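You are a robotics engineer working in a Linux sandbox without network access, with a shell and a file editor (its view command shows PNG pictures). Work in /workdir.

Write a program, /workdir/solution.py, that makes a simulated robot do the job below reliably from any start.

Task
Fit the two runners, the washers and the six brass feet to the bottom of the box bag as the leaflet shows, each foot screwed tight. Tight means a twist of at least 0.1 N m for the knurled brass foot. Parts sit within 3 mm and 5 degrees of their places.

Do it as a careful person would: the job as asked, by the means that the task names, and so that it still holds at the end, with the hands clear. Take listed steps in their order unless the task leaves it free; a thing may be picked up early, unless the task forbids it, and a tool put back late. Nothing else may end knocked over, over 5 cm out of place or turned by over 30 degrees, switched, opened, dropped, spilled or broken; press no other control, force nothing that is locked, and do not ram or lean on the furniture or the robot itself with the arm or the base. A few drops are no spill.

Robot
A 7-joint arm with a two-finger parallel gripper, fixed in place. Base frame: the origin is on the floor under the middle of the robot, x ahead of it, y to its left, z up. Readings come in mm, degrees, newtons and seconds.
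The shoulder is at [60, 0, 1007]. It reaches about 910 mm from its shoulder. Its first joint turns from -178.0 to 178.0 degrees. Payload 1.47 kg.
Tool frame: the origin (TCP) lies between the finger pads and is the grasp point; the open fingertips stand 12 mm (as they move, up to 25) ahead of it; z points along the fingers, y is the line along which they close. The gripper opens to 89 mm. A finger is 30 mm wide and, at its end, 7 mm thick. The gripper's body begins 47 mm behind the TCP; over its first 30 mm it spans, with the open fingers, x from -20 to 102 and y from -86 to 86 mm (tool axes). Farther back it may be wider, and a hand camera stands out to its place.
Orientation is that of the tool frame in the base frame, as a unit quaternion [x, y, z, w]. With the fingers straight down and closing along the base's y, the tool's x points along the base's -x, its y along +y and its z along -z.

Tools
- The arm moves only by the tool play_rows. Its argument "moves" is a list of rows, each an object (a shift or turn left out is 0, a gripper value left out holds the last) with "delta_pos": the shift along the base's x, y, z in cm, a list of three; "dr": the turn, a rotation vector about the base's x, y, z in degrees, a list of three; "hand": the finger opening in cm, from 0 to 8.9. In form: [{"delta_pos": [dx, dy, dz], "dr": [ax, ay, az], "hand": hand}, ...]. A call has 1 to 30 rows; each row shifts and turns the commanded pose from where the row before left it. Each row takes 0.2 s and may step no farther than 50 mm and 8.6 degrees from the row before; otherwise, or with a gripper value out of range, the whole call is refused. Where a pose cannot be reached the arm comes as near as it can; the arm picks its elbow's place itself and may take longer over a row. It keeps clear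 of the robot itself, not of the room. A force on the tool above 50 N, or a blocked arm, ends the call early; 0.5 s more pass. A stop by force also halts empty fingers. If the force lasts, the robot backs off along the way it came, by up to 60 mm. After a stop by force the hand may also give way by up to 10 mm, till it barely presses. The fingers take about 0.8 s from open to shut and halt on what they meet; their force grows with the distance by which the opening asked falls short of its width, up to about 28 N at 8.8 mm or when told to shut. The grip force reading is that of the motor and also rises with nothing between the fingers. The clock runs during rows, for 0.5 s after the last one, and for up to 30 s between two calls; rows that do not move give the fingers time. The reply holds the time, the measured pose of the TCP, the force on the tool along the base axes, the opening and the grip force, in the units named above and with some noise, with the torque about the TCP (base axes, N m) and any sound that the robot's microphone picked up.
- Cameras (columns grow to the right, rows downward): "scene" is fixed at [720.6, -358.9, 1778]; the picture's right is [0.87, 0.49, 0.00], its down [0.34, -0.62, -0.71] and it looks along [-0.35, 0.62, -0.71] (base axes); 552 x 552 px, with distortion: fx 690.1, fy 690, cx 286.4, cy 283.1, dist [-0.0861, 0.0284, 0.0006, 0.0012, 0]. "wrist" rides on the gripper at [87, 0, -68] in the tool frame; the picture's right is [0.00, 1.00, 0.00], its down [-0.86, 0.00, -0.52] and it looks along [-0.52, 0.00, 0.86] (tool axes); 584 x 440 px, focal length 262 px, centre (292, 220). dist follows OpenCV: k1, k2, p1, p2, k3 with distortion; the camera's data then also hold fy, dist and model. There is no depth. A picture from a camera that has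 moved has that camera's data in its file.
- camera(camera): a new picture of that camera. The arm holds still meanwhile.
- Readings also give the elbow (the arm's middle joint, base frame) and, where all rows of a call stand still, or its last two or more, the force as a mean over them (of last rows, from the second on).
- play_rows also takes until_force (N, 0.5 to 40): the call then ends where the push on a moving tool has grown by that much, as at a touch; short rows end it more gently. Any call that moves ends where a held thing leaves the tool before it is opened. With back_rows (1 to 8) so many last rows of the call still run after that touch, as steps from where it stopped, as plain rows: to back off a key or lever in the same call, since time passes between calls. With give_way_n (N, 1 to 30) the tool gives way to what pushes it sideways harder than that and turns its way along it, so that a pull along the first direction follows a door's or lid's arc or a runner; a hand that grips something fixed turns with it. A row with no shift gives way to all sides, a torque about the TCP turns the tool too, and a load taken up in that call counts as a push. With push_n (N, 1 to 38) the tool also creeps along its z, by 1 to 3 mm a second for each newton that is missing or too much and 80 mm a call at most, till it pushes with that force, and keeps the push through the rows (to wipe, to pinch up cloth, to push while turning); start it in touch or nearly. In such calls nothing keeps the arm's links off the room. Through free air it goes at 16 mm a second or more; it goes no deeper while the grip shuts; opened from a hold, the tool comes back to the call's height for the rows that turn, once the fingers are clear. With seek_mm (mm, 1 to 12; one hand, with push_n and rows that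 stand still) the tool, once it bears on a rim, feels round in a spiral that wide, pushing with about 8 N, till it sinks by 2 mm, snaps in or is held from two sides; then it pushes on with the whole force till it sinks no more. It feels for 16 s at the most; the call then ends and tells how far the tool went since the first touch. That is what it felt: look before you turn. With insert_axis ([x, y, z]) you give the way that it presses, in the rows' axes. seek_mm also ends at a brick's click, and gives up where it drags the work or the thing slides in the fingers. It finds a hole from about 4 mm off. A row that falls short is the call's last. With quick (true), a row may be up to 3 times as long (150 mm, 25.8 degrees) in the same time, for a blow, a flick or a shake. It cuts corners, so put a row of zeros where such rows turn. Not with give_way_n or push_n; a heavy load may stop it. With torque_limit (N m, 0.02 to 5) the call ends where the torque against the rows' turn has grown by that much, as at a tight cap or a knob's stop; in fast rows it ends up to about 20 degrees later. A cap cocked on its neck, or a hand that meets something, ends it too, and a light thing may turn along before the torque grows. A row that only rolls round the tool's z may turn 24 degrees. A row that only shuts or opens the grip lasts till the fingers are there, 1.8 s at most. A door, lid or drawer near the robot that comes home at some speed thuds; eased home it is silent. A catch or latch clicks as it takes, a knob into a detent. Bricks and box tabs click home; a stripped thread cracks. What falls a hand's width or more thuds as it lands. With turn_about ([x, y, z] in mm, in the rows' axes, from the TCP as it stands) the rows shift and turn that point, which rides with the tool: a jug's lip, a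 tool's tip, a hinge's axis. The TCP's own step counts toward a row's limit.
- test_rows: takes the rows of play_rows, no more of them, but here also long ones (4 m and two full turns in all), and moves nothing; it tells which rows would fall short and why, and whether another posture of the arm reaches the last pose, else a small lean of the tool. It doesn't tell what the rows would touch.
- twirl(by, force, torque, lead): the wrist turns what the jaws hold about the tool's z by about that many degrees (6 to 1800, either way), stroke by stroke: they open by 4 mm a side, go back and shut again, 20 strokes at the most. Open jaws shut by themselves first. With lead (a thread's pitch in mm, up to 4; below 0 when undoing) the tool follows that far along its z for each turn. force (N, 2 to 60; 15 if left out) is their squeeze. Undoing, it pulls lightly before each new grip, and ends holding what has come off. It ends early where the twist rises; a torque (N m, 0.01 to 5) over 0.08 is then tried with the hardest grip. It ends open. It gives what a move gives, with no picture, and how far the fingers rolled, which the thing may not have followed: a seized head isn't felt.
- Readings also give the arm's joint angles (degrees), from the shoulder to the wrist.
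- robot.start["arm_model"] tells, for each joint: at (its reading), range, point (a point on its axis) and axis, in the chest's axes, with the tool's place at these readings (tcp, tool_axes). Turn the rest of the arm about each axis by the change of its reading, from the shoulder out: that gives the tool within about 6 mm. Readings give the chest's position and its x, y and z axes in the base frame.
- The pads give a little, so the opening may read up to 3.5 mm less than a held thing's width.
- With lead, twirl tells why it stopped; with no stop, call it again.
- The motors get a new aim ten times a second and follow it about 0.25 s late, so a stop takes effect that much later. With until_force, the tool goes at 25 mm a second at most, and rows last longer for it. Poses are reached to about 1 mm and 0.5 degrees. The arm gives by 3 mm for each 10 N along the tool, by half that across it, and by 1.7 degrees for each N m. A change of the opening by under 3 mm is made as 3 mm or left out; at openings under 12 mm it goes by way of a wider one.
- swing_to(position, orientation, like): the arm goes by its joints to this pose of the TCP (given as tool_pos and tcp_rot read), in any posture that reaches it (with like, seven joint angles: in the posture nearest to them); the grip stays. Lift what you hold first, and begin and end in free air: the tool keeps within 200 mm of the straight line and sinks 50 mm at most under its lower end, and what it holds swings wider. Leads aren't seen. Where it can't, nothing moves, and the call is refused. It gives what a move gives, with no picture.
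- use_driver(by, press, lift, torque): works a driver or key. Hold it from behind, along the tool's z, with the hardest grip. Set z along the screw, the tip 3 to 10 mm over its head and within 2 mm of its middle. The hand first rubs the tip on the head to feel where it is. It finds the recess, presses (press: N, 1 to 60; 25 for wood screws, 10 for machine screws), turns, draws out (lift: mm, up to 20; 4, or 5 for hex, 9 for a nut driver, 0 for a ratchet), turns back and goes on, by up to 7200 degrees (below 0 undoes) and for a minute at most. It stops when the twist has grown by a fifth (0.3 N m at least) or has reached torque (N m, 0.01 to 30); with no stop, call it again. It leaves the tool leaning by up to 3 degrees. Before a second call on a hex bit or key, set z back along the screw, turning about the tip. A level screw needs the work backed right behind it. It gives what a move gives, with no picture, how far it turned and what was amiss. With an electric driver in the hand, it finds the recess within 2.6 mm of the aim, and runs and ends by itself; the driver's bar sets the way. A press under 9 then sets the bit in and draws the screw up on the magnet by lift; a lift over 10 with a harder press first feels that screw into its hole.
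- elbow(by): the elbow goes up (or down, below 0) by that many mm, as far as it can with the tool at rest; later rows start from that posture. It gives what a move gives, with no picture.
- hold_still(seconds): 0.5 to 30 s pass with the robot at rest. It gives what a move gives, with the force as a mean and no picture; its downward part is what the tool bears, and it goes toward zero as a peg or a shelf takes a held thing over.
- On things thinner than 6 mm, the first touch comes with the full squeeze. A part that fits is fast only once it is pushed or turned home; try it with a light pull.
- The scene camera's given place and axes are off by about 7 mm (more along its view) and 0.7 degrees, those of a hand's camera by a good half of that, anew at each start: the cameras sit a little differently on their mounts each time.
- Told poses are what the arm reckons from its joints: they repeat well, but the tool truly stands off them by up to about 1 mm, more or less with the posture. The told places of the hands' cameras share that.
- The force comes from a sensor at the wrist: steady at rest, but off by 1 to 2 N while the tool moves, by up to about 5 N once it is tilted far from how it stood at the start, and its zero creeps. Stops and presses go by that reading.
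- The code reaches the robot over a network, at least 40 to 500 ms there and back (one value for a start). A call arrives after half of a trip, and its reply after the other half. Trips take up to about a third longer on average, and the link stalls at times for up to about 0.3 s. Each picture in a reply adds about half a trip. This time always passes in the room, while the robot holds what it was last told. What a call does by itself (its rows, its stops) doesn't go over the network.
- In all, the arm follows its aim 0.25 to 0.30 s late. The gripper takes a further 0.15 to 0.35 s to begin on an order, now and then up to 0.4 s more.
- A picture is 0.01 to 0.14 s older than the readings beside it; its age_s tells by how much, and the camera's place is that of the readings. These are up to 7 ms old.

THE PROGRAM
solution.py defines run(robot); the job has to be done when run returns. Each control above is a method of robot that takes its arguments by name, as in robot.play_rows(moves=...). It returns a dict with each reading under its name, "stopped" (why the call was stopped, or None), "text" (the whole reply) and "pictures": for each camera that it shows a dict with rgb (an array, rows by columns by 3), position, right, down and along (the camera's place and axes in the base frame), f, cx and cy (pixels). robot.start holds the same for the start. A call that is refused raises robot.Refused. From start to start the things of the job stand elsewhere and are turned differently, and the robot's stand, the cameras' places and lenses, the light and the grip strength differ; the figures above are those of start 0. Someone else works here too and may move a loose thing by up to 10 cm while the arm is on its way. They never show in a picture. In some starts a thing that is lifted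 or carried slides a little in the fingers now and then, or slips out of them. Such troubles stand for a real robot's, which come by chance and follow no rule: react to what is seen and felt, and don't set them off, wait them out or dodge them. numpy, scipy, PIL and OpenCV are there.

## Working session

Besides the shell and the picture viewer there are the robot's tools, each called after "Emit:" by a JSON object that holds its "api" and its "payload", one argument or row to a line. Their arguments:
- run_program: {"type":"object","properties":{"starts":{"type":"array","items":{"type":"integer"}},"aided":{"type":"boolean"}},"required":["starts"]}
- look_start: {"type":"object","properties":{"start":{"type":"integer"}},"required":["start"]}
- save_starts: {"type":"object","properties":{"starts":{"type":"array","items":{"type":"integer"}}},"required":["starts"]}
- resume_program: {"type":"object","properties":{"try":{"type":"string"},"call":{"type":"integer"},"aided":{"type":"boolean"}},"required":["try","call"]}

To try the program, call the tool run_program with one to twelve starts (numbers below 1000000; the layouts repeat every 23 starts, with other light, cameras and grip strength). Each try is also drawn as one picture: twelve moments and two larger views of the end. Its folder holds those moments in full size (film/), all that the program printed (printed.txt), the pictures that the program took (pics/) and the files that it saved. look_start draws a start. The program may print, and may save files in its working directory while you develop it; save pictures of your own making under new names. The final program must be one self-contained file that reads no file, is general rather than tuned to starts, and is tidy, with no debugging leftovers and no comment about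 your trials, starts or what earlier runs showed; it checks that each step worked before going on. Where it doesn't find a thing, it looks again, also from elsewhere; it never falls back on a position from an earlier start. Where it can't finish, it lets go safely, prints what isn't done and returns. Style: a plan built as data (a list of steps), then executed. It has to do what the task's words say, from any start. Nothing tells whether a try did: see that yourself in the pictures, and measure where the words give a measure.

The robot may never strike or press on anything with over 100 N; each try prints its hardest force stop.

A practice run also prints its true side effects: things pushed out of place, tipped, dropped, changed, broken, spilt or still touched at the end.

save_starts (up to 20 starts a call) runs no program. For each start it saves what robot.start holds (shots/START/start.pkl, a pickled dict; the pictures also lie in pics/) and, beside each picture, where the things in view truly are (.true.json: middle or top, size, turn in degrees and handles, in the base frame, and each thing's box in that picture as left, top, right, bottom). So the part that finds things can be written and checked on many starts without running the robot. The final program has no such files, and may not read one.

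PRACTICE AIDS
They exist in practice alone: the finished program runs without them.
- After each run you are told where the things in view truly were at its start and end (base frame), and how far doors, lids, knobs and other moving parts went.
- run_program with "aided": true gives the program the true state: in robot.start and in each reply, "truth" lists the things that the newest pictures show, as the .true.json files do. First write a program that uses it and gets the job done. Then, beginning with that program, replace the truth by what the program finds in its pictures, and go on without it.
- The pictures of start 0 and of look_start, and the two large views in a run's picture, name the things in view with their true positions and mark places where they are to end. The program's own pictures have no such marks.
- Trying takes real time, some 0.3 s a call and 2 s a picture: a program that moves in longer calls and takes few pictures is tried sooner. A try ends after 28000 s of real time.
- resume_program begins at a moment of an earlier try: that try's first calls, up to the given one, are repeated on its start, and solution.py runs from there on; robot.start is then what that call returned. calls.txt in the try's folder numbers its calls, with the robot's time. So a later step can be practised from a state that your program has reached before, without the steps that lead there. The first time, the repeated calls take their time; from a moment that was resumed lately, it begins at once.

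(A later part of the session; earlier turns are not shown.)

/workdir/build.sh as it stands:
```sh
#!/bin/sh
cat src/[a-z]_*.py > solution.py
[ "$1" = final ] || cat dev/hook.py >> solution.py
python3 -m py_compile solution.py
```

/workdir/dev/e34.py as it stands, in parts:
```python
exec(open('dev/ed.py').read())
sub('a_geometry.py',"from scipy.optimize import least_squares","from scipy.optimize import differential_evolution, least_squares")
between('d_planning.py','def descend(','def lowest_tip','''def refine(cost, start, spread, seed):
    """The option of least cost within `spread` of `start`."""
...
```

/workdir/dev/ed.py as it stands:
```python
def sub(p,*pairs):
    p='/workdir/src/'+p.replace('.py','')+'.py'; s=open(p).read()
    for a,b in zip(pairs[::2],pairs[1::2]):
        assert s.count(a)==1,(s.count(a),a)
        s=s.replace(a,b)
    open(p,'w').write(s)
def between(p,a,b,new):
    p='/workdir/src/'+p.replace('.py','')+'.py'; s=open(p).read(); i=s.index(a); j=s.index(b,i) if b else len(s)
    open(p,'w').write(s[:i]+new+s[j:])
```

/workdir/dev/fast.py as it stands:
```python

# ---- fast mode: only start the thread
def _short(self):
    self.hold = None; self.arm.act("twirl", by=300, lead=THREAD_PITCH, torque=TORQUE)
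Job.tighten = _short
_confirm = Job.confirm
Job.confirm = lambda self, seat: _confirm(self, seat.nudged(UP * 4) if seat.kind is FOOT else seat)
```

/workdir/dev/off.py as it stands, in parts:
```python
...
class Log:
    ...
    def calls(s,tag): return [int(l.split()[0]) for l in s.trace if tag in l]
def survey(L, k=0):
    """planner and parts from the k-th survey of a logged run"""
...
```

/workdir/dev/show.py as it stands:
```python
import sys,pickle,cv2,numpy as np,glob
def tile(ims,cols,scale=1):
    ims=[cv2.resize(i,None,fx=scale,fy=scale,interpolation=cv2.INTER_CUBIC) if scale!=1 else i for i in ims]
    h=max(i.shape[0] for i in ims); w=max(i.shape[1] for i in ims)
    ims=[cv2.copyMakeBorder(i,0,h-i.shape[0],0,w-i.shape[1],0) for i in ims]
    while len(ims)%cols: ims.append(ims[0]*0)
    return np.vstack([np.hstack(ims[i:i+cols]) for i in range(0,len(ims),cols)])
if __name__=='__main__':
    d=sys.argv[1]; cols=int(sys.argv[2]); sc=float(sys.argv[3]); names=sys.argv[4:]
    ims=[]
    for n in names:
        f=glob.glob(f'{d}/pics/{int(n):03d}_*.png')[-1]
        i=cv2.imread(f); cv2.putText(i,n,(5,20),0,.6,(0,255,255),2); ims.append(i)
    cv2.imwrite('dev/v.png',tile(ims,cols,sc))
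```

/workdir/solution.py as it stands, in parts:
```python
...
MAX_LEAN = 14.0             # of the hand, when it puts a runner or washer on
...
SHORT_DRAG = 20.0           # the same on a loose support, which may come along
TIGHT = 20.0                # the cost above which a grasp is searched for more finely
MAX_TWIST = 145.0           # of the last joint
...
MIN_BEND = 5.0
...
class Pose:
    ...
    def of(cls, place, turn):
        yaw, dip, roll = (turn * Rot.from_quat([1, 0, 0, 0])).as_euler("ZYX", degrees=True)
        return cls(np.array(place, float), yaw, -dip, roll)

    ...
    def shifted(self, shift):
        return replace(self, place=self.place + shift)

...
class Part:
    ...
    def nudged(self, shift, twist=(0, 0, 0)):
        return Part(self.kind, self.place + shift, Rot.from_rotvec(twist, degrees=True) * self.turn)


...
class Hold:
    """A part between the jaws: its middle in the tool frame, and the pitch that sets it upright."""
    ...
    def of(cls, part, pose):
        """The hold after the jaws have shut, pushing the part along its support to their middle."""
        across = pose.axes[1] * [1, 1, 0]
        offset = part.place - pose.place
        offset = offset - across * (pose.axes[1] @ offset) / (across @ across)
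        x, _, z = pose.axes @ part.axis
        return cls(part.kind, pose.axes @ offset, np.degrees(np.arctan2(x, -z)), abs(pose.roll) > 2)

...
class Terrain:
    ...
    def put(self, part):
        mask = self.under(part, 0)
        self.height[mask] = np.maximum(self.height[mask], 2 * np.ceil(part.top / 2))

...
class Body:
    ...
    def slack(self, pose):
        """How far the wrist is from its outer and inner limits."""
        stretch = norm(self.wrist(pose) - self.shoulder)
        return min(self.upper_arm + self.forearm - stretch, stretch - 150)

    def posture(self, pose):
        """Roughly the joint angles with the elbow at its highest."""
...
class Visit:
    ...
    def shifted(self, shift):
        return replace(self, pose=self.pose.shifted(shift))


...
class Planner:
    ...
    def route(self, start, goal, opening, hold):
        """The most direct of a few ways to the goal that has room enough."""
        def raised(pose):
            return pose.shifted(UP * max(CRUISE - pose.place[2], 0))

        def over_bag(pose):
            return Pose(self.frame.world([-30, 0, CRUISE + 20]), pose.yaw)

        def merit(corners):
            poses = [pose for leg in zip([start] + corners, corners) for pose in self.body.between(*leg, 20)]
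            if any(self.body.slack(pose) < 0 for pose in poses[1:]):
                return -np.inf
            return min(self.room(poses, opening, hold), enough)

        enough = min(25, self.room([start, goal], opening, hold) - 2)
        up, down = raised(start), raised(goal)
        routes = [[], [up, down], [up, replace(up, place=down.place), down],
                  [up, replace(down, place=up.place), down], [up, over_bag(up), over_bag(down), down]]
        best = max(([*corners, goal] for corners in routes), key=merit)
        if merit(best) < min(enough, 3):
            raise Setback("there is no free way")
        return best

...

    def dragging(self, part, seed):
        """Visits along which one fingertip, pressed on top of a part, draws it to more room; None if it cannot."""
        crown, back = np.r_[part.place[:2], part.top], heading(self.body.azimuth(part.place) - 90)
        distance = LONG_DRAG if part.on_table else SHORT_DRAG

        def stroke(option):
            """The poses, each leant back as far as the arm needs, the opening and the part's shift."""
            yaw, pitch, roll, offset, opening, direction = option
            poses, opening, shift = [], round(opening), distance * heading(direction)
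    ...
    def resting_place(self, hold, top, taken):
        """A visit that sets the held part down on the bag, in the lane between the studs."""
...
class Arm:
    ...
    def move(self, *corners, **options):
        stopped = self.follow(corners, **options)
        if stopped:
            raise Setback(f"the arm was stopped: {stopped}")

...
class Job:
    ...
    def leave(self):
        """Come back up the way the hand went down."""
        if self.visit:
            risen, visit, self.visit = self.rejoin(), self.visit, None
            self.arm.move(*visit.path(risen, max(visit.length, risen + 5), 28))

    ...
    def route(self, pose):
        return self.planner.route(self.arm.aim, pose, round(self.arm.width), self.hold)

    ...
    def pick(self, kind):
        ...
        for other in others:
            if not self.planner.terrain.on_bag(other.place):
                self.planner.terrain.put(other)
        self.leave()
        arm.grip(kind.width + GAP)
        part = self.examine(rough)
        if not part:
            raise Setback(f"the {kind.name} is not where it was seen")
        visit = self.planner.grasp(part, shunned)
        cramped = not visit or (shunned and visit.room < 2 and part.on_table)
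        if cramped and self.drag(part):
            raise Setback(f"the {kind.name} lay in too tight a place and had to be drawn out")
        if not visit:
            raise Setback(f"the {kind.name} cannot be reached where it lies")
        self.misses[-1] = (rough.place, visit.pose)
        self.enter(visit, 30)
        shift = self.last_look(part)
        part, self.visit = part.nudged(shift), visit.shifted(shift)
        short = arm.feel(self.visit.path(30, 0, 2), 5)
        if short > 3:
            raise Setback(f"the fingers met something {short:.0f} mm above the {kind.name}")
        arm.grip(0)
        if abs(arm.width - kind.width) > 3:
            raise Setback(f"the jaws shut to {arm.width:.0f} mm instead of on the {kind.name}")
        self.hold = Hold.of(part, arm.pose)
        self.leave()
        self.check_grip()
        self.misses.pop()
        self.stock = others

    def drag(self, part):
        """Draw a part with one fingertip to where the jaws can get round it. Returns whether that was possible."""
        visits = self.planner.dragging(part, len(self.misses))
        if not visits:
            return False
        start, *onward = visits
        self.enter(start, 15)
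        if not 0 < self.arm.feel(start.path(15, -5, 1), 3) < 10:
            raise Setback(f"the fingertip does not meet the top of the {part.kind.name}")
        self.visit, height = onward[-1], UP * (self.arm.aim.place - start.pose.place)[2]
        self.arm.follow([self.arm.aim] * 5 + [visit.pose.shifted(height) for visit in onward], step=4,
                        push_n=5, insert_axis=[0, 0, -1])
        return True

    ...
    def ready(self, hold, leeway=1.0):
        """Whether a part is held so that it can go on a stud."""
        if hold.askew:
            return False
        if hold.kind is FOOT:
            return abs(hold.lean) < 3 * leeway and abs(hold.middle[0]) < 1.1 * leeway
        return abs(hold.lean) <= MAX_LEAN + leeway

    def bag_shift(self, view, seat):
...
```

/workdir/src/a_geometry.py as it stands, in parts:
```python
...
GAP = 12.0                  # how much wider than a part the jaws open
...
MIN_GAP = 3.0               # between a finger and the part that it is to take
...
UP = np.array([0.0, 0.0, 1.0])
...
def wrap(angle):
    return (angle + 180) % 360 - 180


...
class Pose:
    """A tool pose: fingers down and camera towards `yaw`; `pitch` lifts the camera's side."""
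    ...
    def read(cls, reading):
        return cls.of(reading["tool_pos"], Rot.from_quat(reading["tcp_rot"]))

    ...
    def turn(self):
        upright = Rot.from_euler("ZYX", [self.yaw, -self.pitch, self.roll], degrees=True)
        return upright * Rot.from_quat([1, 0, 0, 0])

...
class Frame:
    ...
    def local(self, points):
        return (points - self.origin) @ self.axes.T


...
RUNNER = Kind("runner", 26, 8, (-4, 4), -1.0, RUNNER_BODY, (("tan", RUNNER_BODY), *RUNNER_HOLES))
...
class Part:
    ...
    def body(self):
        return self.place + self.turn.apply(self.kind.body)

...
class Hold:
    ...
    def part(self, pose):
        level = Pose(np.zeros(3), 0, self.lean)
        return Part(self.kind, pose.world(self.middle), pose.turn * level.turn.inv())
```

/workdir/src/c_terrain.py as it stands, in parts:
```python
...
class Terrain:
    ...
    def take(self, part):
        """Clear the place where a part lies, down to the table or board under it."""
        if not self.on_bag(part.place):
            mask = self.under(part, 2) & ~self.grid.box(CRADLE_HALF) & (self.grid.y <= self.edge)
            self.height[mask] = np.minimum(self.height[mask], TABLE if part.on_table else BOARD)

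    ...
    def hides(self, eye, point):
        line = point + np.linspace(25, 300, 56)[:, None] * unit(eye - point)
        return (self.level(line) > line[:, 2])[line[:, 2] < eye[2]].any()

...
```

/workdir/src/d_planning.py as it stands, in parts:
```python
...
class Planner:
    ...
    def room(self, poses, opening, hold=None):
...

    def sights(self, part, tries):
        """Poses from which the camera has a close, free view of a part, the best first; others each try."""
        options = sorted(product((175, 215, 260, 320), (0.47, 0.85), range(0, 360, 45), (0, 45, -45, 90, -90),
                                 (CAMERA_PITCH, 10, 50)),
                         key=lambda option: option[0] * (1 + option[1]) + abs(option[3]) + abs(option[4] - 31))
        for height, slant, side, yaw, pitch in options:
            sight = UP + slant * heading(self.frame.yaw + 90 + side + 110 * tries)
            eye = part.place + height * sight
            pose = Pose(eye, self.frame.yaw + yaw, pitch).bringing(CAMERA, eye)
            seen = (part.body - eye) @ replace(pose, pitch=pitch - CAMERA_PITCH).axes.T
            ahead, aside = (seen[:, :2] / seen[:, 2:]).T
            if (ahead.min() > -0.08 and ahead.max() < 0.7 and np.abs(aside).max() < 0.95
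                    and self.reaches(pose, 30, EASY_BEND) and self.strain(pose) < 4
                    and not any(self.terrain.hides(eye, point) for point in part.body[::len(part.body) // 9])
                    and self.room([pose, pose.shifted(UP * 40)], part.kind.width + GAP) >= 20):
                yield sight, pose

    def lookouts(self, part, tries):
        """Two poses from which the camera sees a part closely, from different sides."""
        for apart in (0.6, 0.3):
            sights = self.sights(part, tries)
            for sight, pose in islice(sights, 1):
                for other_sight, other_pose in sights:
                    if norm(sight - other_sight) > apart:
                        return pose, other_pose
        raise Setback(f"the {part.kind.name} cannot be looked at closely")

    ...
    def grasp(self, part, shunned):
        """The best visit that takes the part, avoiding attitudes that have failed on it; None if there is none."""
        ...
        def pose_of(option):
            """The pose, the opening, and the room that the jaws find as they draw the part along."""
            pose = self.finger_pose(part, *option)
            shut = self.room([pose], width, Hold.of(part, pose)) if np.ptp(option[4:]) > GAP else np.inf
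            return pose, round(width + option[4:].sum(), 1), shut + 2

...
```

View /workdir/dev/v.png

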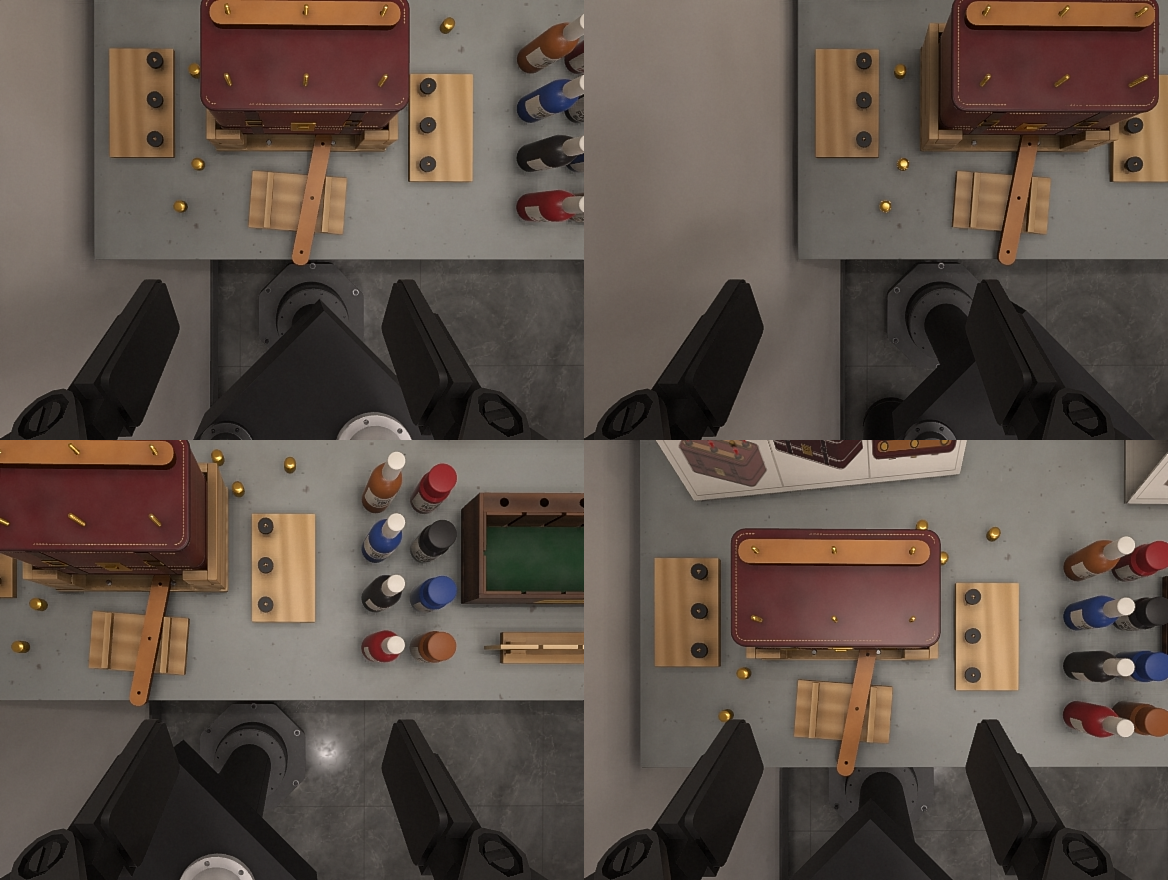

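```bash
cd /workdir; python3 - <<'EOF'
import glob,re
for f in sorted(glob.glob('runs/0[23]*/trace.txt')):
    T=open(f).read().split('\n'); step=''
    for i,l in enumerate(T):
        if l.startswith('#'): step=l
        if 'runner' in step and '!!' in l and ('left the tool' in l or 'slipped' in l):
            nxt=[x for x in T[i+1:] if 'grasp' in x or '!!' in x][:1]
            prev=[x for x in T[:i] if 'play_rows' in x][-1]
            print(f[5:-10],step[2:],prev[:48],'->',nxt[0][:90] if nxt else '')
EOF
cat > /tmp/e1.py <<'EOF'
exec(open('dev/ed.py').read())
sub('d_planning',
'''    def sights(self, part, tries):
        """Poses from which the camera has a close, free view of a part, the best first; others each try."""
''','''    def sights(self, part, tries, hidden):
        """Poses from which the camera sees all but a `hidden` share of a part, the best first; others each try."""
        samples = part.body[::len(part.body) // 9]
''',
'''                    and not any(self.terrain.hides(eye, point) for point in part.body[::len(part.body) // 9])
''','''                    and np.mean([self.terrain.hides(eye, point) for point in samples]) <= hidden
''',
'''        for apart in (0.6, 0.3):
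            sights = self.sights(part, tries)
''','''        for hidden, apart in product((0, 0.4), (0.6, 0.3)):
            sights = self.sights(part, tries, hidden)
''')
EOF
python3 /tmp/e1.py
python3 - <<'EOF'
exec(open('dev/off.py').read())
L=Log('038_start46'); pl,PP,V=survey(L,1)
p=[p for p in PP if p.kind is RUNNER][0]; pl.terrain.take(p)
t0=time.time()
for pose in pl.lookouts(p,0): print(pl.frame.local(pose.place),pose.yaw-pl.frame.yaw,pose.pitch)
print(time.time()-t0)
v=pl.grasp(p,[]); print(v and (pl.frame.local(v.pose.place),v.pose.yaw-pl.frame.yaw,v.pose.pitch,v.pose.roll,v.opening,v.room,v.way), time.time()-t0)
out=p.turn.apply([1,0,0]); out*=np.sign(out@(p.place-pl.frame.origin))
print([round(float(pl.terrain.room(p.body+d*out+30*UP))) for d in range(0,60,5)])
EOF
```

```text
022_start13 28 lay the far runner   48 play_rows t85 [233.8 332.4 940.5] F [-0.1   ->     grasp [-148.     2.7  759.1] yaw 99 p 0 r 0 o 38 room 9 slack 205 [ 0.   0.  19.9] lea
022_start14 28 lay the far runner   42 play_rows t84 [308.3 357.7 940.2] F [ 0.  - ->     grasp [-126.8  -43.2  759.6] yaw 87 p 0 r -18 o 38 room 12 slack 187 [ 0.   0.  21.4] 
027_start17 28 lay the far runner   42 play_rows t79 [293.6 372.8 937.3] F [-0.3   ->     grasp [-126.2  -22.8  759.6] yaw 86 p 0 r -18 o 38 room 9 slack 192 [-0.   0.  21.3] l
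027_start17 28 lay the far runner   86 play_rows t167 [374.9 542.  939.7] F [ 0.   ->     grasp [ -5.1  42.  867.7] yaw -91 p 0 r 0 o 38 room 12 slack 83 [ 0.   0.  21.9] lean 
027_start6 28 lay the far runner   37 play_rows t75 [172.1 348.5 778.5] F [-0.1   ->     grasp [-130.1   -0.   759.4] yaw 90 p -8 r -13 o 38 room 8 slack 155 [-0.   0.  21.5] 
029_start6 55 lay the near runner   67 play_rows t135 [164.9 375.  938.5] F [-0.2  ->     grasp [-159.7   23.   759.1] yaw 88 p 0 r 0 o 38 room 12 slack 175 [ 0.   0.  19.9] le
032_start24 54 lay the near runner   67 play_rows t142 [388.  173.5 940.2] F [-0.1  ->     grasp [-165.6   -1.4  759. ] yaw -85 p 0 r 0 o 38 room 12 slack 146 [ 0.   0.  19.9] l
037_start46 35 lay the far runner   49 play_rows t81 [233.4 349.5 940.5] F [ 0.3 - ->     nograsp [-164.1    6.6  759. ]
037_start62 31 lay the far runner   45 play_rows t74 [137.2 384.1 902.8] F [ 0.    ->     grasp [-129.4    0.   759.2] yaw 91 p 0 r -13 o 38 room 7 slack 164 [-0.   0.  19.6] l
038_start46 62 lay the near runner   74 play_rows t133 [243.3 359.8 940.4] F [ 0.   ->   !! 96 the runner cannot be looked at closely
038_start60 33 lay the far runner   47 play_rows t82 [306.5 357.9 940.4] F [0.  0. ->     grasp [-126.7  -42.6  760. ] yaw 88 p -1 r -15 o 44 room 8 slack 200 [ 0.   0.  20.1] 
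[-157.1  105.   824.4] -90.0 31.0
[-215.3 -114.5  824.4] 90.00000000000001 31.0
0.33712124824523926
(array([-160.3,  -16.2,  775.7]), np.float64(-11.083723214951434), np.float64(8.0), np.float64(0.0), np.float64(38.0), np.float32(2.1496387), array([-0.1, -0.1,  1. ])) 0.48072218894958496
[-29, -24, -19, -14, -9, -4, 1, 5, 10, 15, 20, 25]
```

```bash
cd /workdir; cat > /tmp/e1.py <<'EOF'
exec(open('dev/ed.py').read())
sub('f_job',
'''        self.hold = Hold.of(part, arm.pose)
        self.leave()
''','''        self.hold = Hold.of(part, arm.pose)
        if kind is RUNNER:
            self.pull_free(part)
        self.leave()
''',
'''    def drag(self, part):''','''    def pull_free(self, runner):
        """Slide the gripped runner lengthwise away from the bag, if one end may be lying under it."""
        along = runner.turn.apply([1, 0, 0])
        outward = along * np.sign(along @ (runner.place - self.frame.origin))
        free = [by for by in range(0, 60, 5) if self.planner.terrain.room(runner.body + by * outward + 30 * UP) > 0]
        if free and free[0]:
            self.arm.move(self.arm.aim.shifted(2 * UP), self.arm.aim.shifted(2 * UP + free[0] * outward),
                          step=3, until_force=6)

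    def drag(self, part):''')
EOF
python3 /tmp/e1.py; ./build.sh; cat dev/fast.py >> solution.py; python3 dev/mkresume.py 038_start46 95 "near runner" 2; sed -n 74,78p runs/038_start46/calls.txt
```

```text
74 133.3 s play_rows
75 135.2 s play_rows
76 138.5 s play_rows
77 140.7 s play_rows
78 143.0 s play_rows
```

Emit:
{"api": "resume_program", "payload": {
  "try": "038_start46",
  "call": 95,
  "aided": true
}}

```text
start 46: the program ran to its end; ended at 886 s after 360 calls; force stops 0; side effects: none; picture: runs/039_start46/film.png
truly, at the start (base frame, mm): tan leather runner middle [234.0, 350.0, 759.0], turned -49.0 degrees; tan leather runner middle [276.0, 386.0, 759.0], turned -49.0 degrees; black washer middle [168.0, 590.0, 758.0], turned -45.0 degrees; black washer middle [211.0, 632.0, 758.0], turned -45.0 degrees; black washer middle [253.0, 674.0, 758.0], turned -45.0 degrees; black washer middle [438.0, 268.0, 758.0], turned -45.0 degrees; black washer middle [480.0, 311.0, 758.0], turned -45.0 degrees; black washer middle [522.0, 353.0, 758.0], turned -45.0 degrees; knurled brass foot middle [186.0, 521.0, 747.0], turned -140.0 degrees; knurled brass foot middle [120.0, 494.0, 747.0], turned 46.0 degrees; knurled brass foot middle [287.0, 628.0, 747.0], turned -131.0 degrees; knurled brass foot middle [621.0, 399.0, 747.0], turned -124.0 degrees; knurled brass foot middle [548.0, 487.0, 747.0], turned -13.0 degrees; knurled brass foot middle [536.0, 429.0, 747.0], turned -77.0 degrees; upturned box bag middle [372.0, 478.0, 816.0], turned -45.0 degrees; fittings board middle [191.0, 651.0, 751.0], turned -45.0 degrees
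truly, at the end (base frame, mm): tan leather runner middle [400.0, 507.0, 867.0], turned -45.0 degrees; tan leather runner middle [276.0, 372.0, 752.0], turned 41.0 degrees; black washer middle [340.0, 566.0, 873.0], turned -47.0 degrees; black washer middle [211.0, 632.0, 758.0], turned -45.0 degrees; black washer middle [253.0, 674.0, 758.0], turned -45.0 degrees; black washer middle [438.0, 268.0, 758.0], turned -45.0 degrees; black washer middle [480.0, 311.0, 758.0], turned -45.0 degrees; black washer middle [522.0, 353.0, 758.0], turned -45.0 degrees; knurled brass foot middle [186.0, 521.0, 747.0], turned -140.0 degrees; knurled brass foot middle [120.0, 494.0, 747.0], turned 46.0 degrees; knurled brass foot middle [287.0, 628.0, 747.0], turned -131.0 degrees; knurled brass foot middle [621.0, 399.0, 747.0], turned -124.0 degrees; knurled brass foot middle [548.0, 487.0, 747.0], turned -13.0 degrees; knurled brass foot middle [536.0, 429.0, 747.0], turned -77.0 degrees; upturned box bag middle [372.0, 478.0, 816.0], turned -45.0 degrees; fittings board middle [191.0, 651.0, 751.0], turned -45.0 degrees
lay the near runner: the fingers met something 5 mm above the runner
lay the near runner: the fingers met something 5 mm above the runner
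lay the near runner: the fingers met something 5 mm above the runner
lay the near runner: the fingers met something 5 mm above the runner
lay the near runner: no loose runner is seen
lay the near runner: the arm was stopped: stopped in row 27: the arm was blocked; the commanded pose is now the measured one
lay the near runner: the jaws shut to 0 mm instead of on the runner
lay the near runner: the arm was stopped: it fell short
lay the near runner: no loose runner is seen
lay the near runner: the arm was stopped: stopped in row 26: the arm was blocked; the commanded pose is now the measured one
lay the near runner: the fingers met something 5 mm above the runner
lay the near runner: no loose runner is seen
lay the near runner False
put on the far left washer True
```

```bash
cd /workdir; grep -v elbow runs/039_start46/trace.txt | cut -c1-200 | head -70; python3 - <<'EOF'
exec(open('dev/off.py').read())
L=Log('039_start46')
ns=L.calls(' locate ')[:1]+L.calls(' last_look ')[:1]
print(ns)
ims=[np.ascontiguousarray(L.log[i-1][2]['picture']['rgb'][...,::-1]) for i in ns]
cv2.imwrite('dev/v.png',tile(ims,2))
EOF
```

```text
    map 0 [1, 6, 6] edge 328. top 863.4 [ 4.  -2.3  3.  -0.1  0.5 -0.1]
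# 0 lay the near runner
    map 19 [1, 6, 6] edge 328. top 863.4 [ 4.  -2.3  3.  -0.1  0.5 -0.1]
  26 swing_to t212 [ 268.   318.1 1030.3] F [-0.3  0.5 -0.2] g 37.6 J [ 58. -19.  -1.  -0.  73.   0.] None []
  27 hold_still t213 [ 267.9  318.  1030. ] F [0.  0.4 0. ] g 37.6 J [ 58. -19.  -1.  -0.  73.   0.] None []
    30 locate runner [274.5 357.1 752.5] shift [ 0.4 -0.2 -0.6] tilt 0 true-est [0.2 0.1 0.1] tilt 180
    grasp [-157.1  -17.4  751.9] yaw -11 p 10 r 0 o 38 room 7 slack 151 [ 0.   0.  24.4] lean 10
    33 last_look runner shift [-0.  0.  0.] tilt 0.0 err 0.48 true-est [0.2 0.1 0.1] tilt 180
  34 play_rows t238 [271.8 354.6 781.3] F [-1.  -0.3  3.6] g 37.6 J [ 58.   7.   1. -14.  17.  38.] stopped in row 16: the force on the tool changed by as much  []
  !! 34 the fingers met something 5 mm above the runner
    map 53 [1, 5, 6] edge 328. top 863.4 [ 4.  -2.3  3.  -0.1  0.5 -0.1]
    60 locate runner [275.8 358.2 752.5] shift [ 0.6 -0.4 -0.5] tilt 0 true-est [-0.3  0.2  0. ] tilt 180
    grasp [-155.3  -17.7  752. ] yaw -11 p 10 r -0 o 38 room 5 slack 153 [-0.   0.  24.4] lean 10
  64 swing_to t304 [ 268.1  318.1 1030.1] F [-0.2  0.1  0.1] g 38. J [ 56. -19.   1.   0.  73.  -0.] None []
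  65 hold_still t305 [ 268.2  318.2 1030.2] F [-0.3 -0.1 -0.2] g 38. J [ 56. -19.   1.   0.  73.  -0.] None []
    68 last_look runner shift [-0.4  0.2  0. ] tilt 0.0 err 0.45 true-est [ 0.1 -0.   0. ] tilt 180
  69 play_rows t315 [273.6 356.  781.3] F [-0.2 -0.2  0.4] g 38.4 J [ 48.   7.  10. -17.  18.  40.] stopped in row 17: the force on the tool changed by as much  []
  !! 69 the fingers met something 5 mm above the runner
    map 91 [1, 6, 6] edge 328. top 863.4 [ 4.  -2.3  3.  -0.1  0.5 -0.1]
    97 locate runner [276.4 359.1 752.5] shift [ 0.5 -0.3 -0.3] tilt 0 true-est [ 0.1  0.1 -0.2] tilt 180
    grasp [-154.2  -17.4  752.2] yaw -11 p 10 r 0 o 39 room 5 slack 152 [ 0.  -0.  24.3] lean 10
  101 swing_to t381 [ 267.9  318.2 1029.6] F [-0.1 -0.3 -0.3] g 37.6 J [ 55. -19.   2.   0.  73.  -0.] None []
  102 hold_still t382 [ 267.9  318.2 1030. ] F [-0.1 -0.2 -0.1] g 37.6 J [ 55. -19.   2.   1.  73.  -0.] None []
  107 play_rows t393 [273.2 356.5 781.2] F [-0.5 -0.2  1. ] g 38. J [ 47.   7.  11. -18.  17.  41.] stopped in row 17: the force on the tool changed by as much  []
  !! 107 the fingers met something 5 mm above the runner
    map 125 [1, 6, 6] edge 328. top 863.4 [ 4.  -2.3  3.  -0.1  0.5 -0.1]
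    133 locate runner [277.  359.8 752.5] shift [ 0.3 -0.3 -0.3] tilt 0 true-est [-0.4  0.5 -0.3] tilt 180
    grasp [-153.4  -17.3  752.3] yaw -11 p 10 r -0 o 43 room 5 slack 151 [-0.  -0.  24.3] lean 10
  138 swing_to t460 [ 268.   318.  1030.1] F [-0.1  0.1 -0.4] g 38. J [ 55. -19.   2.   1.  73.  -0.] None []
  139 hold_still t461 [ 267.8  318.2 1030. ] F [-0.3  0.2 -0.2] g 38. J [ 55. -19.   2.   1.  73.  -0.] None []
  144 play_rows t472 [274.1 356.9 780.9] F [-0.4  0.3  0.4] g 42.8 J [ 47.   7.  11. -20.  16.  42.] stopped in row 16: the force on the tool changed by as much  []
  !! 144 the fingers met something 5 mm above the runner
    map 166 [0, 6, 6] edge 328. top 863.4 [ 4.  -2.3  3.  -0.1  0.5 -0.1]
  !! 166 no loose runner is seen
    map 187 [1, 6, 6] edge 328. top 863.4 [ 4.  -2.3  3.  -0.1  0.5 -0.1]
  191 play_rows t554 [184.9 433.7 824.5] F [0.7 0.3 0.4] g 37.6 J [ 89.  54.  -4. 159. -78. -40.] stopped in row 27: the arm was blocked; the commanded pose i []
  !! 191 the arm was stopped: stopped in row 27: the arm was blocked; the commanded pose is now the measured one
  194 swing_to t564 [ 268.   318.1 1030.3] F [-0.2  0.6 -0.1] g 37.6 J [ 55. -19.   2.   0.  73.  -0.] None []
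  195 hold_still t565 [ 268.1  318.  1029.9] F [-0.3  0.5 -0.4] g 37.6 J [ 55. -19.   2.   0.  73.  -0.] None []
    map 212 [1, 5, 6] edge 328. top 863.4 [ 4.  -2.3  3.  -0.1  0.5 -0.1]
    218 locate runner [278.  360.5 752.4] shift [ 0.3 -0.3 -0.2] tilt 0 true-est [-0.4 -0.2 -0.2] tilt 180
    grasp [-152.2  -17.5  752.2] yaw -11 p 10 r 0 o 55 room 3 slack 153 [ 0.  -0.  24.3] lean 10
  222 swing_to t622 [ 267.9  317.9 1029.8] F [-0.2  0.  -0.3] g 37.6 J [ 54. -19.   3.   1.  73.  -1.] None []
  223 hold_still t623 [ 267.8  317.9 1029.8] F [-0.3 -0.1 -0.3] g 37.6 J [ 54. -19.   3.   1.  73.  -1.] None []
  226 play_rows t633 [270.  354.8 805.6] F [-0.1  0.3 -0.4] g 54.4 J [ 46.   2.  14. -14.  21.  38.] None []
  228 play_rows t638 [276.2 358.2 778.7] F [-0.8 -0.6  3.4] g 54.8 J [ 47.   8.  12. -21.  17.  43.] None []
  !! 229 the jaws shut to 0 mm instead of on the runner
  !! 231 the arm was stopped: it fell short
    map 252 [0, 5, 6] edge 328. top 863.4 [ 4.  -2.3  3.  -0.1  0.5 -0.1]
  !! 252 no loose runner is seen
    map 272 [1, 6, 6] edge 328. top 863.4 [ 4.  -2.3  3.  -0.1  0.5 -0.1]
  277 play_rows t723 [189.8 439.4 826.2] F [0.8 0.5 0.4] g 37.6 J [ 92.  55. -10. 163. -77. -45.] stopped in row 26: the arm was blocked; the commanded pose i []
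  !! 277 the arm was stopped: stopped in row 26: the arm was blocked; the commanded pose is now the measured one
  280 swing_to t733 [ 268.1  318.2 1030.1] F [ 0.   0.3 -0.1] g 37.6 J [ 55. -19.   2.   1.  73.  -1.] None []
  281 hold_still t734 [ 268.   318.5 1030.2] F [-0.1  0.5 -0.2] g 37.6 J [ 55. -19.   2.   1.  73.  -1.] None []
    map 298 [1, 5, 6] edge 328. top 863.4 [ 4.  -2.3  3.  -0.1  0.5 -0.1]
    304 locate runner [274.7 371.  752.5] shift [ 0.5 -0.5 -0.3] tilt 0 true-est [-0.2  0.5 -0.2] tilt 180
    grasp [-147.2   -8.   752.2] yaw -4 p 14 r -0 o 41 room 7 slack 143 [-0.  -0.  25.2] lean 14
  308 swing_to t792 [ 268.3  318.3 1029.8] F [-0.1  0.1 -0.1] g 38. J [ 55. -19.   2.   1.  73.  -1.] None []
  309 hold_still t793 [ 268.3  318.2 1030. ] F [-0.3  0.1 -0.4] g 38. J [ 55. -19.   2.   1.  73.  -1.] None []
  314 play_rows t804 [269.7 366.2 781.6] F [-0.7  0.4  0.3] g 41.2 J [ 46.   8.  12. -29.  12.  44.] stopped in row 16: the force on the tool changed by as much  []
  !! 314 the fingers met something 5 mm above the runner
    map 336 [0, 6, 6] edge 328. top 863.4 [ 4.  -2.3  3.  -0.1  0.5 -0.1]
  !! 336 no loose runner is seen
# 336 put on the far left washer
    343 locate washer [167.7 589.7 758.1] shift [ 0.5 -0.4 -0.1] tilt 0 true-est [-0.2  0.7 -0. ] tilt 0
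    grasp [-68.1 222.5 758. ] yaw 30 p 0 r 0 o 36 room 12 slack 125 [ 0.   0.  19.9] lean -0
    346 last_look washer shift [-0.2  0.1  0. ] tilt 0.0 err 0.28 true-est [-0.   0.5 -0. ] tilt 0
  347 play_rows t862 [168.7 590.2 777.5] F [-0.6 -0.4 -0.3] g 36.4 J [73. 38.  7. -6. 46.  8.] None []
    352 sight_hold washer shift [-0.6  0.1  0.1] tilt 0.5 err 0.42 true-est [-0.  -0.2  0.4] tilt 0
[30, 33]
```

View /workdir/dev/v.png

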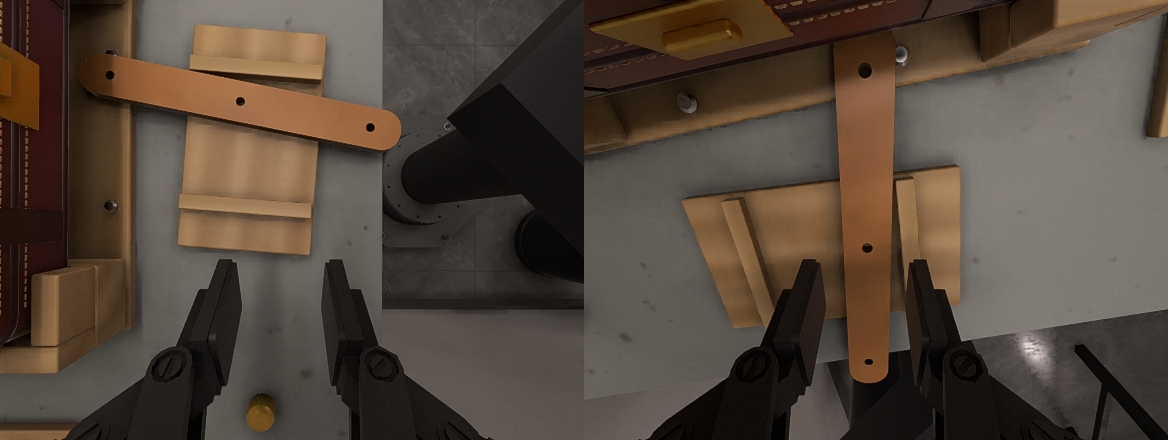

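```bash
cd /workdir; python3 - <<'EOF'
exec(open('dev/off.py').read())
L=Log('039_start46')
for n in list(range(186,195))+list(range(21,28)):
    nm,k,r=L.log[n-1]
    if 'tool_pos' not in r: continue
    p=Pose.read(r)
    print(n,nm,len(k.get('moves',[])),L.frame.local(p.place),f'yaw {wrap(p.yaw-L.frame.yaw):.0f} p {p.pitch:.0f} r {p.roll:.0f}',np.round(r['joint angles']),r['elbow'],[x[:200] for x in r['text'].split('\n') if 'reach' in x or 'stopped' in x or 'sound' in x])
EOF
grep -c "blocked" runs/0[23]*/trace.txt | grep -v ":0"
```

```text
187 elbow 0 [-100.3  -30.4 1060.6] yaw -0 p 31 r -0 [ 26. -26.  28. 136.  11.  37.   4.] [-30.0, -17.1, 1290.0] ['out of reach, approached as far as the arm can: row 1']
188 play_rows 3 [-100.4  -30.2 1060.6] yaw 0 p 31 r -0 [ 27. -26.  28. 136.  11.  37.   3.] [-30.0, -17.1, 1290.0] []
189 play_rows 16 [-138.2 -138.1  823.5] yaw 90 p 31 r 0 [  45.   12.  -16.  130.   41.   56. -135.] [148.9, 68.0, 1283.0] []
191 play_rows 28 [-166.4  100.6  824.5] yaw -90 p 31 r 0 [ 89.  54.  -4.  70. 159. -78. -40.] [69.1, 269.1, 1134.0] ['stopped in row 27: the arm was blocked; the commanded pose is now the measured one']
192 play_rows 18 [-189.3  -39.2 1029.8] yaw 12 p -0 r 0 [  35.   12.   26.   94.  175.  -76. -175.] [133.0, 79.0, 1285.1] []
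193 elbow 0 [-189.3  -39.2 1029.8] yaw 12 p -0 r 0 [  35.   12.   26.   94.  175.  -76. -175.] [133.0, 79.0, 1285.1] ['out of reach, approached as far as the arm can: row 1']
194 swing_to 0 [-189.3  -39.9 1030.3] yaw 12 p 0 r -0 [ 55. -19.   2. 126.   0.  73.  -0.] [32.0, -38.0, 1300.8] []
21 play_rows 15 [-191.9 -130.9  824.7] yaw 90 p 31 r -0 [ 102.   12.  -75.  140.   49.   60. -143.] [94.1, 82.0, 1290.8] []
22 elbow 0 [-191.8 -131.3  824.5] yaw 90 p 31 r -0 [  82.    5.  -54.  141.   42.   55. -138.] [110.1, 50.0, 1295.9] ['out of reach, approached as far as the arm can: row 1']
24 elbow 0 [-191.8 -131.4  824.4] yaw 90 p 31 r -0 [  82.    5.  -54.  141.   42.   55. -138.] [110.1, 50.0, 1295.9] ['out of reach, approached as far as the arm can: row 1']
25 play_rows 15 [-188.1  -39.4 1029.6] yaw 11 p -0 r 0 [ 58. -19.  -1. 126.  -0.  73.   0.] [35.8, -38.1, 1300.9] []
26 swing_to 0 [-189.3  -39.9 1030.3] yaw 12 p 0 r 0 [ 58. -19.  -1. 126.  -0.  73.   0.] [36.1, -39.1, 1301.1] []
27 hold_still 0 [-189.4  -39.9 1030. ] yaw 12 p -0 r 0 [ 58. -19.  -1. 126.  -0.  73.   0.] [36.1, -39.1, 1301.1] []
runs/039_start46/trace.txt:4
```

```bash
cd /workdir; cat > /tmp/e1.py <<'EOF'
exec(open('dev/ed.py').read())
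sub('d_planning',
'''            if any(self.body.slack(pose) < 0 for pose in poses[1:]):
                return -np.inf
            return min(self.room(poses, opening, hold), enough)
''','''            room = min(self.room(poses, opening, hold), enough)
            if room < min(enough, 3) or any(self.body.slack(pose) < 0 for pose in poses[1:]):
                return -np.inf
            return room - 10 * any(self.body.posture(pose)[5] < 2 * MIN_BEND for pose in poses)
''',
'''"""The most direct of a few ways to the goal that has room enough."""''',
'''"""The most direct of a few ways to the goal that has room enough and keeps the wrist bent."""''',
'''        if merit(best) < min(enough, 3):
''','''        if merit(best) == -np.inf:
''',
'''    def dragging(self, part, seed):''','''    def taking(self, part, shunned):
        """A grasp of the part; a runner whose middle is hemmed in or has been tried is taken near an end."""
        reaches = np.roll((0, END_GRIP, -END_GRIP), -len(shunned)) if part.kind is RUNNER else (0,)
        visits = (self.grasp(part.nudged(part.turn.apply([reach, 0, 0])), shunned) for reach in reaches)
        return next(filter(None, visits), None)

    def dragging(self, part, seed):''')
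sub('a_geometry','''TIGHT = 20.0 ''','''END_GRIP = 72.0             # how far from its middle a runner is taken when it has to be
TIGHT = 20.0 ''')
sub('f_job','visit = self.planner.grasp(part, shunned)','visit = self.planner.taking(part, shunned)',
'''        return abs(hold.lean) <= MAX_LEAN + leeway
''','''        return abs(hold.lean) <= MAX_LEAN + leeway and abs(hold.middle[0]) < END_GRIP / 2
''')
EOF
python3 /tmp/e1.py; python3 - <<'EOF'
exec(open('dev/off.py').read())
L=Log('038_start46'); pl,PP,V=survey(L,1)
p=[p for p in PP if p.kind is RUNNER][0]; pl.terrain.take(p)
sh=[]
for k in range(3):
    t0=time.time(); v=pl.taking(p,sh); print(v and (pl.frame.local(v.pose.place),v.pose.yaw-pl.frame.yaw,v.pose.pitch,v.pose.roll,v.opening,v.room,v.way), time.time()-t0); sh.append(v.pose)
    h=Hold.of(p,v.pose); print(h.middle,h.lean); r=pl.resting_place(h,L.top,[]); print('  rest',pl.frame.local(r.pose.place),r.room)
a,b=pl.lookouts(p,0); print([ (pl.frame.local(q.place),q.pitch) for q in pl.route(a,b,38,None)])
L=Log('037_start46'); pl,PP,V=survey(L,1)
p=min([q for q in PP if q.kind is RUNNER],key=lambda p:pl.frame.local(p.place)[0]); pl.terrain.take(p)
for q in PP:
    if q is not p: pl.terrain.put(q)
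t0=time.time(); v=pl.taking(p,[]); print(v and (pl.frame.local(v.pose.place),v.pose.yaw-pl.frame.yaw,v.pose.pitch,v.pose.roll,v.opening,v.room,v.way), time.time()-t0)
EOF
./build.sh; cat dev/fast.py >> solution.py; python3 dev/mkresume.py 038_start46 95 "near runner" 1
```

```text
(array([-160.3,  -16.2,  775.7]), np.float64(-11.083723214951434), np.float64(8.0), np.float64(0.0), np.float64(38.0), np.float32(2.1496387), array([-0.1, -0.1,  1. ])) 0.23443341255187988
[-0.   0.  23.4] 8.000000000000002
  rest [ -5.   39.2 890.6] 12
(array([-224.8,   -3.6,  774.2]), np.float64(-11.083723214951434), np.float64(-8.0), np.float64(0.0), np.float64(38.0), 12, array([0.1, 0.1, 1. ])) 0.05122685432434082
[71.3  0.  11.9] -8.000000000000002
  rest [ -5.  -26.5 890.6] 10.221915
(array([-163.1,  -15.5,  776.8]), np.float64(-11.083723214951434), np.float64(14.011839389733641), np.float64(-0.29804920556840253), np.float64(38.0), 12, array([-0.2, -0.1,  1. ])) 6.2160749435424805
[ 0.   0.  25.1] 14.012021504241726
  rest [ -5.   36.4 891.8] 12
[(array([-157.1,  105. ,  940. ]), 31.0), (array([-215.3, -114.5,  940. ]), 31.0), (array([-215.3, -114.5,  824.4]), 31.0)]
(array([-165.5,    7.1,  782.3]), np.float64(-94.46057856083061), np.float64(-0.014912918421948973), np.float64(3.240616440876145), np.float64(63.7), 12, array([-0., -0.,  1.])) 8.89371919631958
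```

Emit:
{"api": "resume_program", "payload": {
  "try": "038_start46",
  "call": 95,
  "aided": true
}}

```text
start 46: the program ran to its end; ended at 428 s after 132 calls; force stops 0; side effects: none; picture: runs/040_start46/film.png
truly, at the start (base frame, mm): tan leather runner middle [234.0, 350.0, 759.0], turned -49.0 degrees; tan leather runner middle [276.0, 386.0, 759.0], turned -49.0 degrees; black washer middle [168.0, 590.0, 758.0], turned -45.0 degrees; black washer middle [211.0, 632.0, 758.0], turned -45.0 degrees; black washer middle [253.0, 674.0, 758.0], turned -45.0 degrees; black washer middle [438.0, 268.0, 758.0], turned -45.0 degrees; black washer middle [480.0, 311.0, 758.0], turned -45.0 degrees; black washer middle [522.0, 353.0, 758.0], turned -45.0 degrees; knurled brass foot middle [186.0, 521.0, 747.0], turned -140.0 degrees; knurled brass foot middle [120.0, 494.0, 747.0], turned 46.0 degrees; knurled brass foot middle [287.0, 628.0, 747.0], turned -131.0 degrees; knurled brass foot middle [621.0, 399.0, 747.0], turned -124.0 degrees; knurled brass foot middle [548.0, 487.0, 747.0], turned -13.0 degrees; knurled brass foot middle [536.0, 429.0, 747.0], turned -77.0 degrees; upturned box bag middle [372.0, 478.0, 816.0], turned -45.0 degrees; fittings board middle [191.0, 651.0, 751.0], turned -45.0 degrees
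truly, at the end (base frame, mm): tan leather runner middle [400.0, 508.0, 867.0], turned -45.0 degrees; tan leather runner middle [349.0, 455.0, 867.0], turned 135.0 degrees; black washer middle [168.0, 590.0, 758.0], turned -45.0 degrees; black washer middle [211.0, 632.0, 758.0], turned -45.0 degrees; black washer middle [253.0, 674.0, 758.0], turned -45.0 degrees; black washer middle [438.0, 268.0, 758.0], turned -45.0 degrees; black washer middle [480.0, 311.0, 758.0], turned -45.0 degrees; black washer middle [522.0, 353.0, 758.0], turned -45.0 degrees; knurled brass foot middle [186.0, 521.0, 747.0], turned -140.0 degrees; knurled brass foot middle [120.0, 494.0, 747.0], turned 46.0 degrees; knurled brass foot middle [621.0, 399.0, 747.0], turned -124.0 degrees; knurled brass foot middle [548.0, 487.0, 747.0], turned -13.0 degrees; knurled brass foot middle [536.0, 429.0, 747.0], turned -77.0 degrees; upturned box bag middle [372.0, 479.0, 816.0], turned -45.0 degrees; runner rest middle [262.0, 359.0, 747.0], turned -47.0 degrees; fittings board middle [499.0, 292.0, 751.0], turned -45.0 degrees
lay the near runner: the arm was stopped: it fell short
lay the near runner: the fingers met something 5 mm above the runner
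lay the near runner True
```

```bash
cd /workdir; cat > /tmp/e1.py <<'EOF'
exec(open('dev/ed.py').read())
sub('d_planning',
'''            shut = self.room([pose], width, Hold.of(part, pose)) if np.ptp(option[4:]) > GAP else np.inf
''','''            shut = self.room([pose], width, Hold.of(part, pose)) if max(option[4:]) > GAP + MIN_GAP else np.inf
''')
EOF
python3 /tmp/e1.py; grep -v elbow runs/040_start46/trace.txt | cut -c1-180; python3 - <<'EOF'
exec(open('dev/off.py').read())
L=Log('040_start46')
m=int([l for l in L.trace if 'fell short' in l][0].split()[1])
for n in range(m-5,m+3):
    nm,k,r=L.log[n-1]
    if 'tool_pos' not in r: continue
    p=Pose.read(r)
    print(n,nm,len(k.get('moves',[])),L.frame.local(p.place),f'yaw {wrap(p.yaw-L.frame.yaw):.0f} p {p.pitch:.0f} r {p.roll:.0f}',np.round(r['joint angles']),r['elbow'],[x[:200] for x in r['text'].split('\n') if 'reach' in x or 'stopped' in x or 'sound' in x])
L=Log('037_start46'); pl,PP,V=survey(L,1)
p=min([q for q in PP if q.kind is RUNNER],key=lambda p:pl.frame.local(p.place)[0]); pl.terrain.take(p)
for q in PP:
    if q is not p: pl.terrain.put(q)
t0=time.time(); v=pl.taking(p,[]); print(v and (pl.frame.local(v.pose.place),v.pose.yaw-pl.frame.yaw,v.pose.pitch,v.pose.roll,v.opening,v.room,v.way), time.time()-t0)
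EOF
```

```text
    map 0 [1, 6, 6] edge 328. top 863.4 [ 4.  -2.3  3.  -0.1  0.5 -0.1]
# 0 lay the near runner
    map 21 [1, 6, 6] edge 328. top 863.4 [ 4.  -2.3  3.  -0.1  0.5 -0.1]
  !! 27 the arm was stopped: it fell short
    map 46 [1, 5, 6] edge 328. top 863.4 [ 4.  -2.3  3.  -0.1  0.5 -0.1]
    54 locate runner [274.4 357.3 752.7] shift [ 0.4 -0.5 -0.7] tilt 0 true-est [0.2 0.2 0. ] tilt 180
    grasp [-157.1  -17.4  752. ] yaw -11 p 8 r 0 o 38 room 2 slack 157 [ 0.   0.  23.9] lean 8
  57 swing_to t271 [ 267.8  318.2 1029.8] F [ 0.2 -0.1  0.1] g 38. J [ 55. -19.   1.   0.  73.  -1.] None []
  58 hold_still t272 [ 267.9  318.2 1029.9] F [0.1 0.4 0.4] g 38. J [ 55. -19.   1.   0.  73.  -1.] None []
  60 play_rows t280 [268.6 352.2 805.3] F [ 0.1  0.2 -0.2] g 38. J [ 49.   2.  11. -10.  24.  35.] None []
    61 last_look runner shift [-0.2 -0.   0. ] tilt 0.0 err 0.47 true-est [0.4 0.3 0. ] tilt 180
  62 play_rows t284 [270.8 354.4 780.9] F [0.2 0.3 0.1] g 38. J [ 49.   7.  10. -14.  20.  38.] stopped in row 15: the force on the tool changed by as much  []
  !! 62 the fingers met something 5 mm above the runner
    map 84 [1, 5, 6] edge 328. top 863.4 [ 4.  -2.3  3.  -0.1  0.5 -0.1]
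    91 locate runner [274.4 357.3 752.7] shift [ 0.8 -0.6 -0.8] tilt 0 true-est [-0.2  0.3  0.1] tilt 180
    grasp [-227.6   -3.9  751.9] yaw -11 p -13 r 4 o 59 room 6 slack 172 [-0.1 -0.  18.5] lean -13
  94 swing_to t346 [ 268.   318.1 1030.1] F [-0.2  0.4 -0.3] g 37.6 J [ 57. -19.   0.  -0.  73.  -0.] None []
  95 hold_still t347 [ 267.9  318.2 1030.2] F [-0.1  0.5 -0.1] g 37.6 J [ 57. -19.   0.  -0.  73.  -0.] None []
  100 play_rows t360 [222.6 315.6 770.5] F [-0.3 -0.5  0.2] g 58.8 J [55.  8.  4. 14. 39. 14.] None []
  102 play_rows t365 [196.9 299.8 773.5] F [ 0.6 -0.2  2.8] g 26.4 J [56.  3.  5. 15. 38. 15.] None []
    rest [ -5.  -42.5 869.3] yaw 90 p -12 o 32 room 4 tilt 0
  105 play_rows t375 [444.  402.4 901.4] F [ 0.4 -0.1  0.5] g 26. J [ 48.  21.   3. -16.  60. -76.] None []
  106 play_rows t379 [445.7 401.1 890. ] F [0.1 0.1 0. ] g 26. J [ 48.  22.   3. -16.  59. -76.] stopped in row 15: the force on the tool changed by as much  []
    113 locate runner [400.3 446.4 867.4] shift [-0.7  1.1 -0.3] tilt 0 true-est [ 0.4 -0.5 -0.2] tilt 180
    grasp [ -4.7 -41.4 867.2] yaw 90 p 0 r 0 o 32 room 4 slack 146 [ 0.   0.  22.1] lean -0
  117 play_rows t399 [399.9 447.5 919.4] F [ 0.  -0.1 -0.2] g 32.4 J [ 76.  22. -27.  11.  62. -90.] None []
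    118 last_look runner shift [-0.2 -0.6  0. ] tilt 0.0 err 0.39 true-est [ 0.6  0.  -0.2] tilt 180
  119 play_rows t404 [400.  446.9 889.5] F [-0.2 -0.1  0.3] g 32.4 J [ 75.  24. -26.  12.  58. -90.] None []
    125 sight_hold runner shift [-0.2  0.2  0.4] tilt 0.2 err 0.35 true-est [ 0.  -0.1  0. ] tilt 180
    125 bag_shift stud shift [0.6 0.9 0. ] tilt 0.0 err 0.36 
    125 bag_shift stud shift [0.5 0.7 0. ] tilt 0.0 err 0.29 
    125 bag_shift stud shift [0.6 0.4 0. ] tilt 0.0 err 0.35 
  127 play_rows t419 [349.  454.3 889.4] F [0.1 0.2 0. ] g 26. J [ 81.  19. -25.   9.  55. -84.] stopped in row 28: the force on the tool changed by as much  []
  128 play_rows t423 [349.  454.3 888.4] F [-0.2  0.   2.8] g 26. J [ 81.  19. -25.   9.  55. -84.] None []
    depth runner 19.9 lean 0.6
    131 confirm runner shift [0.4 0.7 0. ] tilt 0.0 err 0.43 true-est [ 1.1  0.3 -0.4] tilt 180
22 play_rows 3 [-121.4  -38.5 1061. ] yaw 0 p 31 r 0 [ 36. -29.  19. 140.   7.  38.   6.] [-31.9, -45.0, 1286.8] []
23 play_rows 15 [-192.  -131.3  824.6] yaw 90 p 31 r -0 [  70.    4.  -42.  141.   41.   54. -137.] [113.1, 43.1, 1297.0] []
24 elbow 0 [-191.9 -131.4  824.7] yaw 90 p 31 r -0 [  70.    4.  -42.  141.   41.   54. -137.] [113.1, 43.1, 1297.0] ['out of reach, approached as far as the arm can: row 1']
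26 play_rows 30 [-188.7   21.4  939.6] yaw -29 p 31 r 0 [ 21. -37.  55. 152.   6.  34.  54.] [-96.9, -14.8, 1259.0] ["out of reach, approached as far as the arm can: row 21 (row 21: the arm would meet the robot's body; short by 5.0 mm and 4.0 degrees)"]
27 play_rows 6 [-189.    21.9  852.5] yaw -29 p 31 r 0 [  6. -26.  72. 157.  -8.  17.  71.] [-60.1, 36.9, 1277.0] []
28 elbow 0 [-188.7   21.6  852.9] yaw -29 p 31 r 0 [ 35. -12.  38. 154. -48.  25.  99.] [27.0, 15.8, 1302.0] ['out of reach, approached as far as the arm can: row 1']
29 play_rows 10 [-189.9  -39.9 1030. ] yaw 12 p -0 r -0 [ 61. -19.  -3. 126.  -1.  73.   1.] [39.9, -42.8, 1301.0] []
(array([-166.2,    7.4,  783.1]), np.float64(-94.46057856083061), np.float64(0.745016785730356), np.float64(5.396324895964792), np.float64(55.8), 12, array([-0.1, -0.1,  1. ])) 8.454817771911621
```

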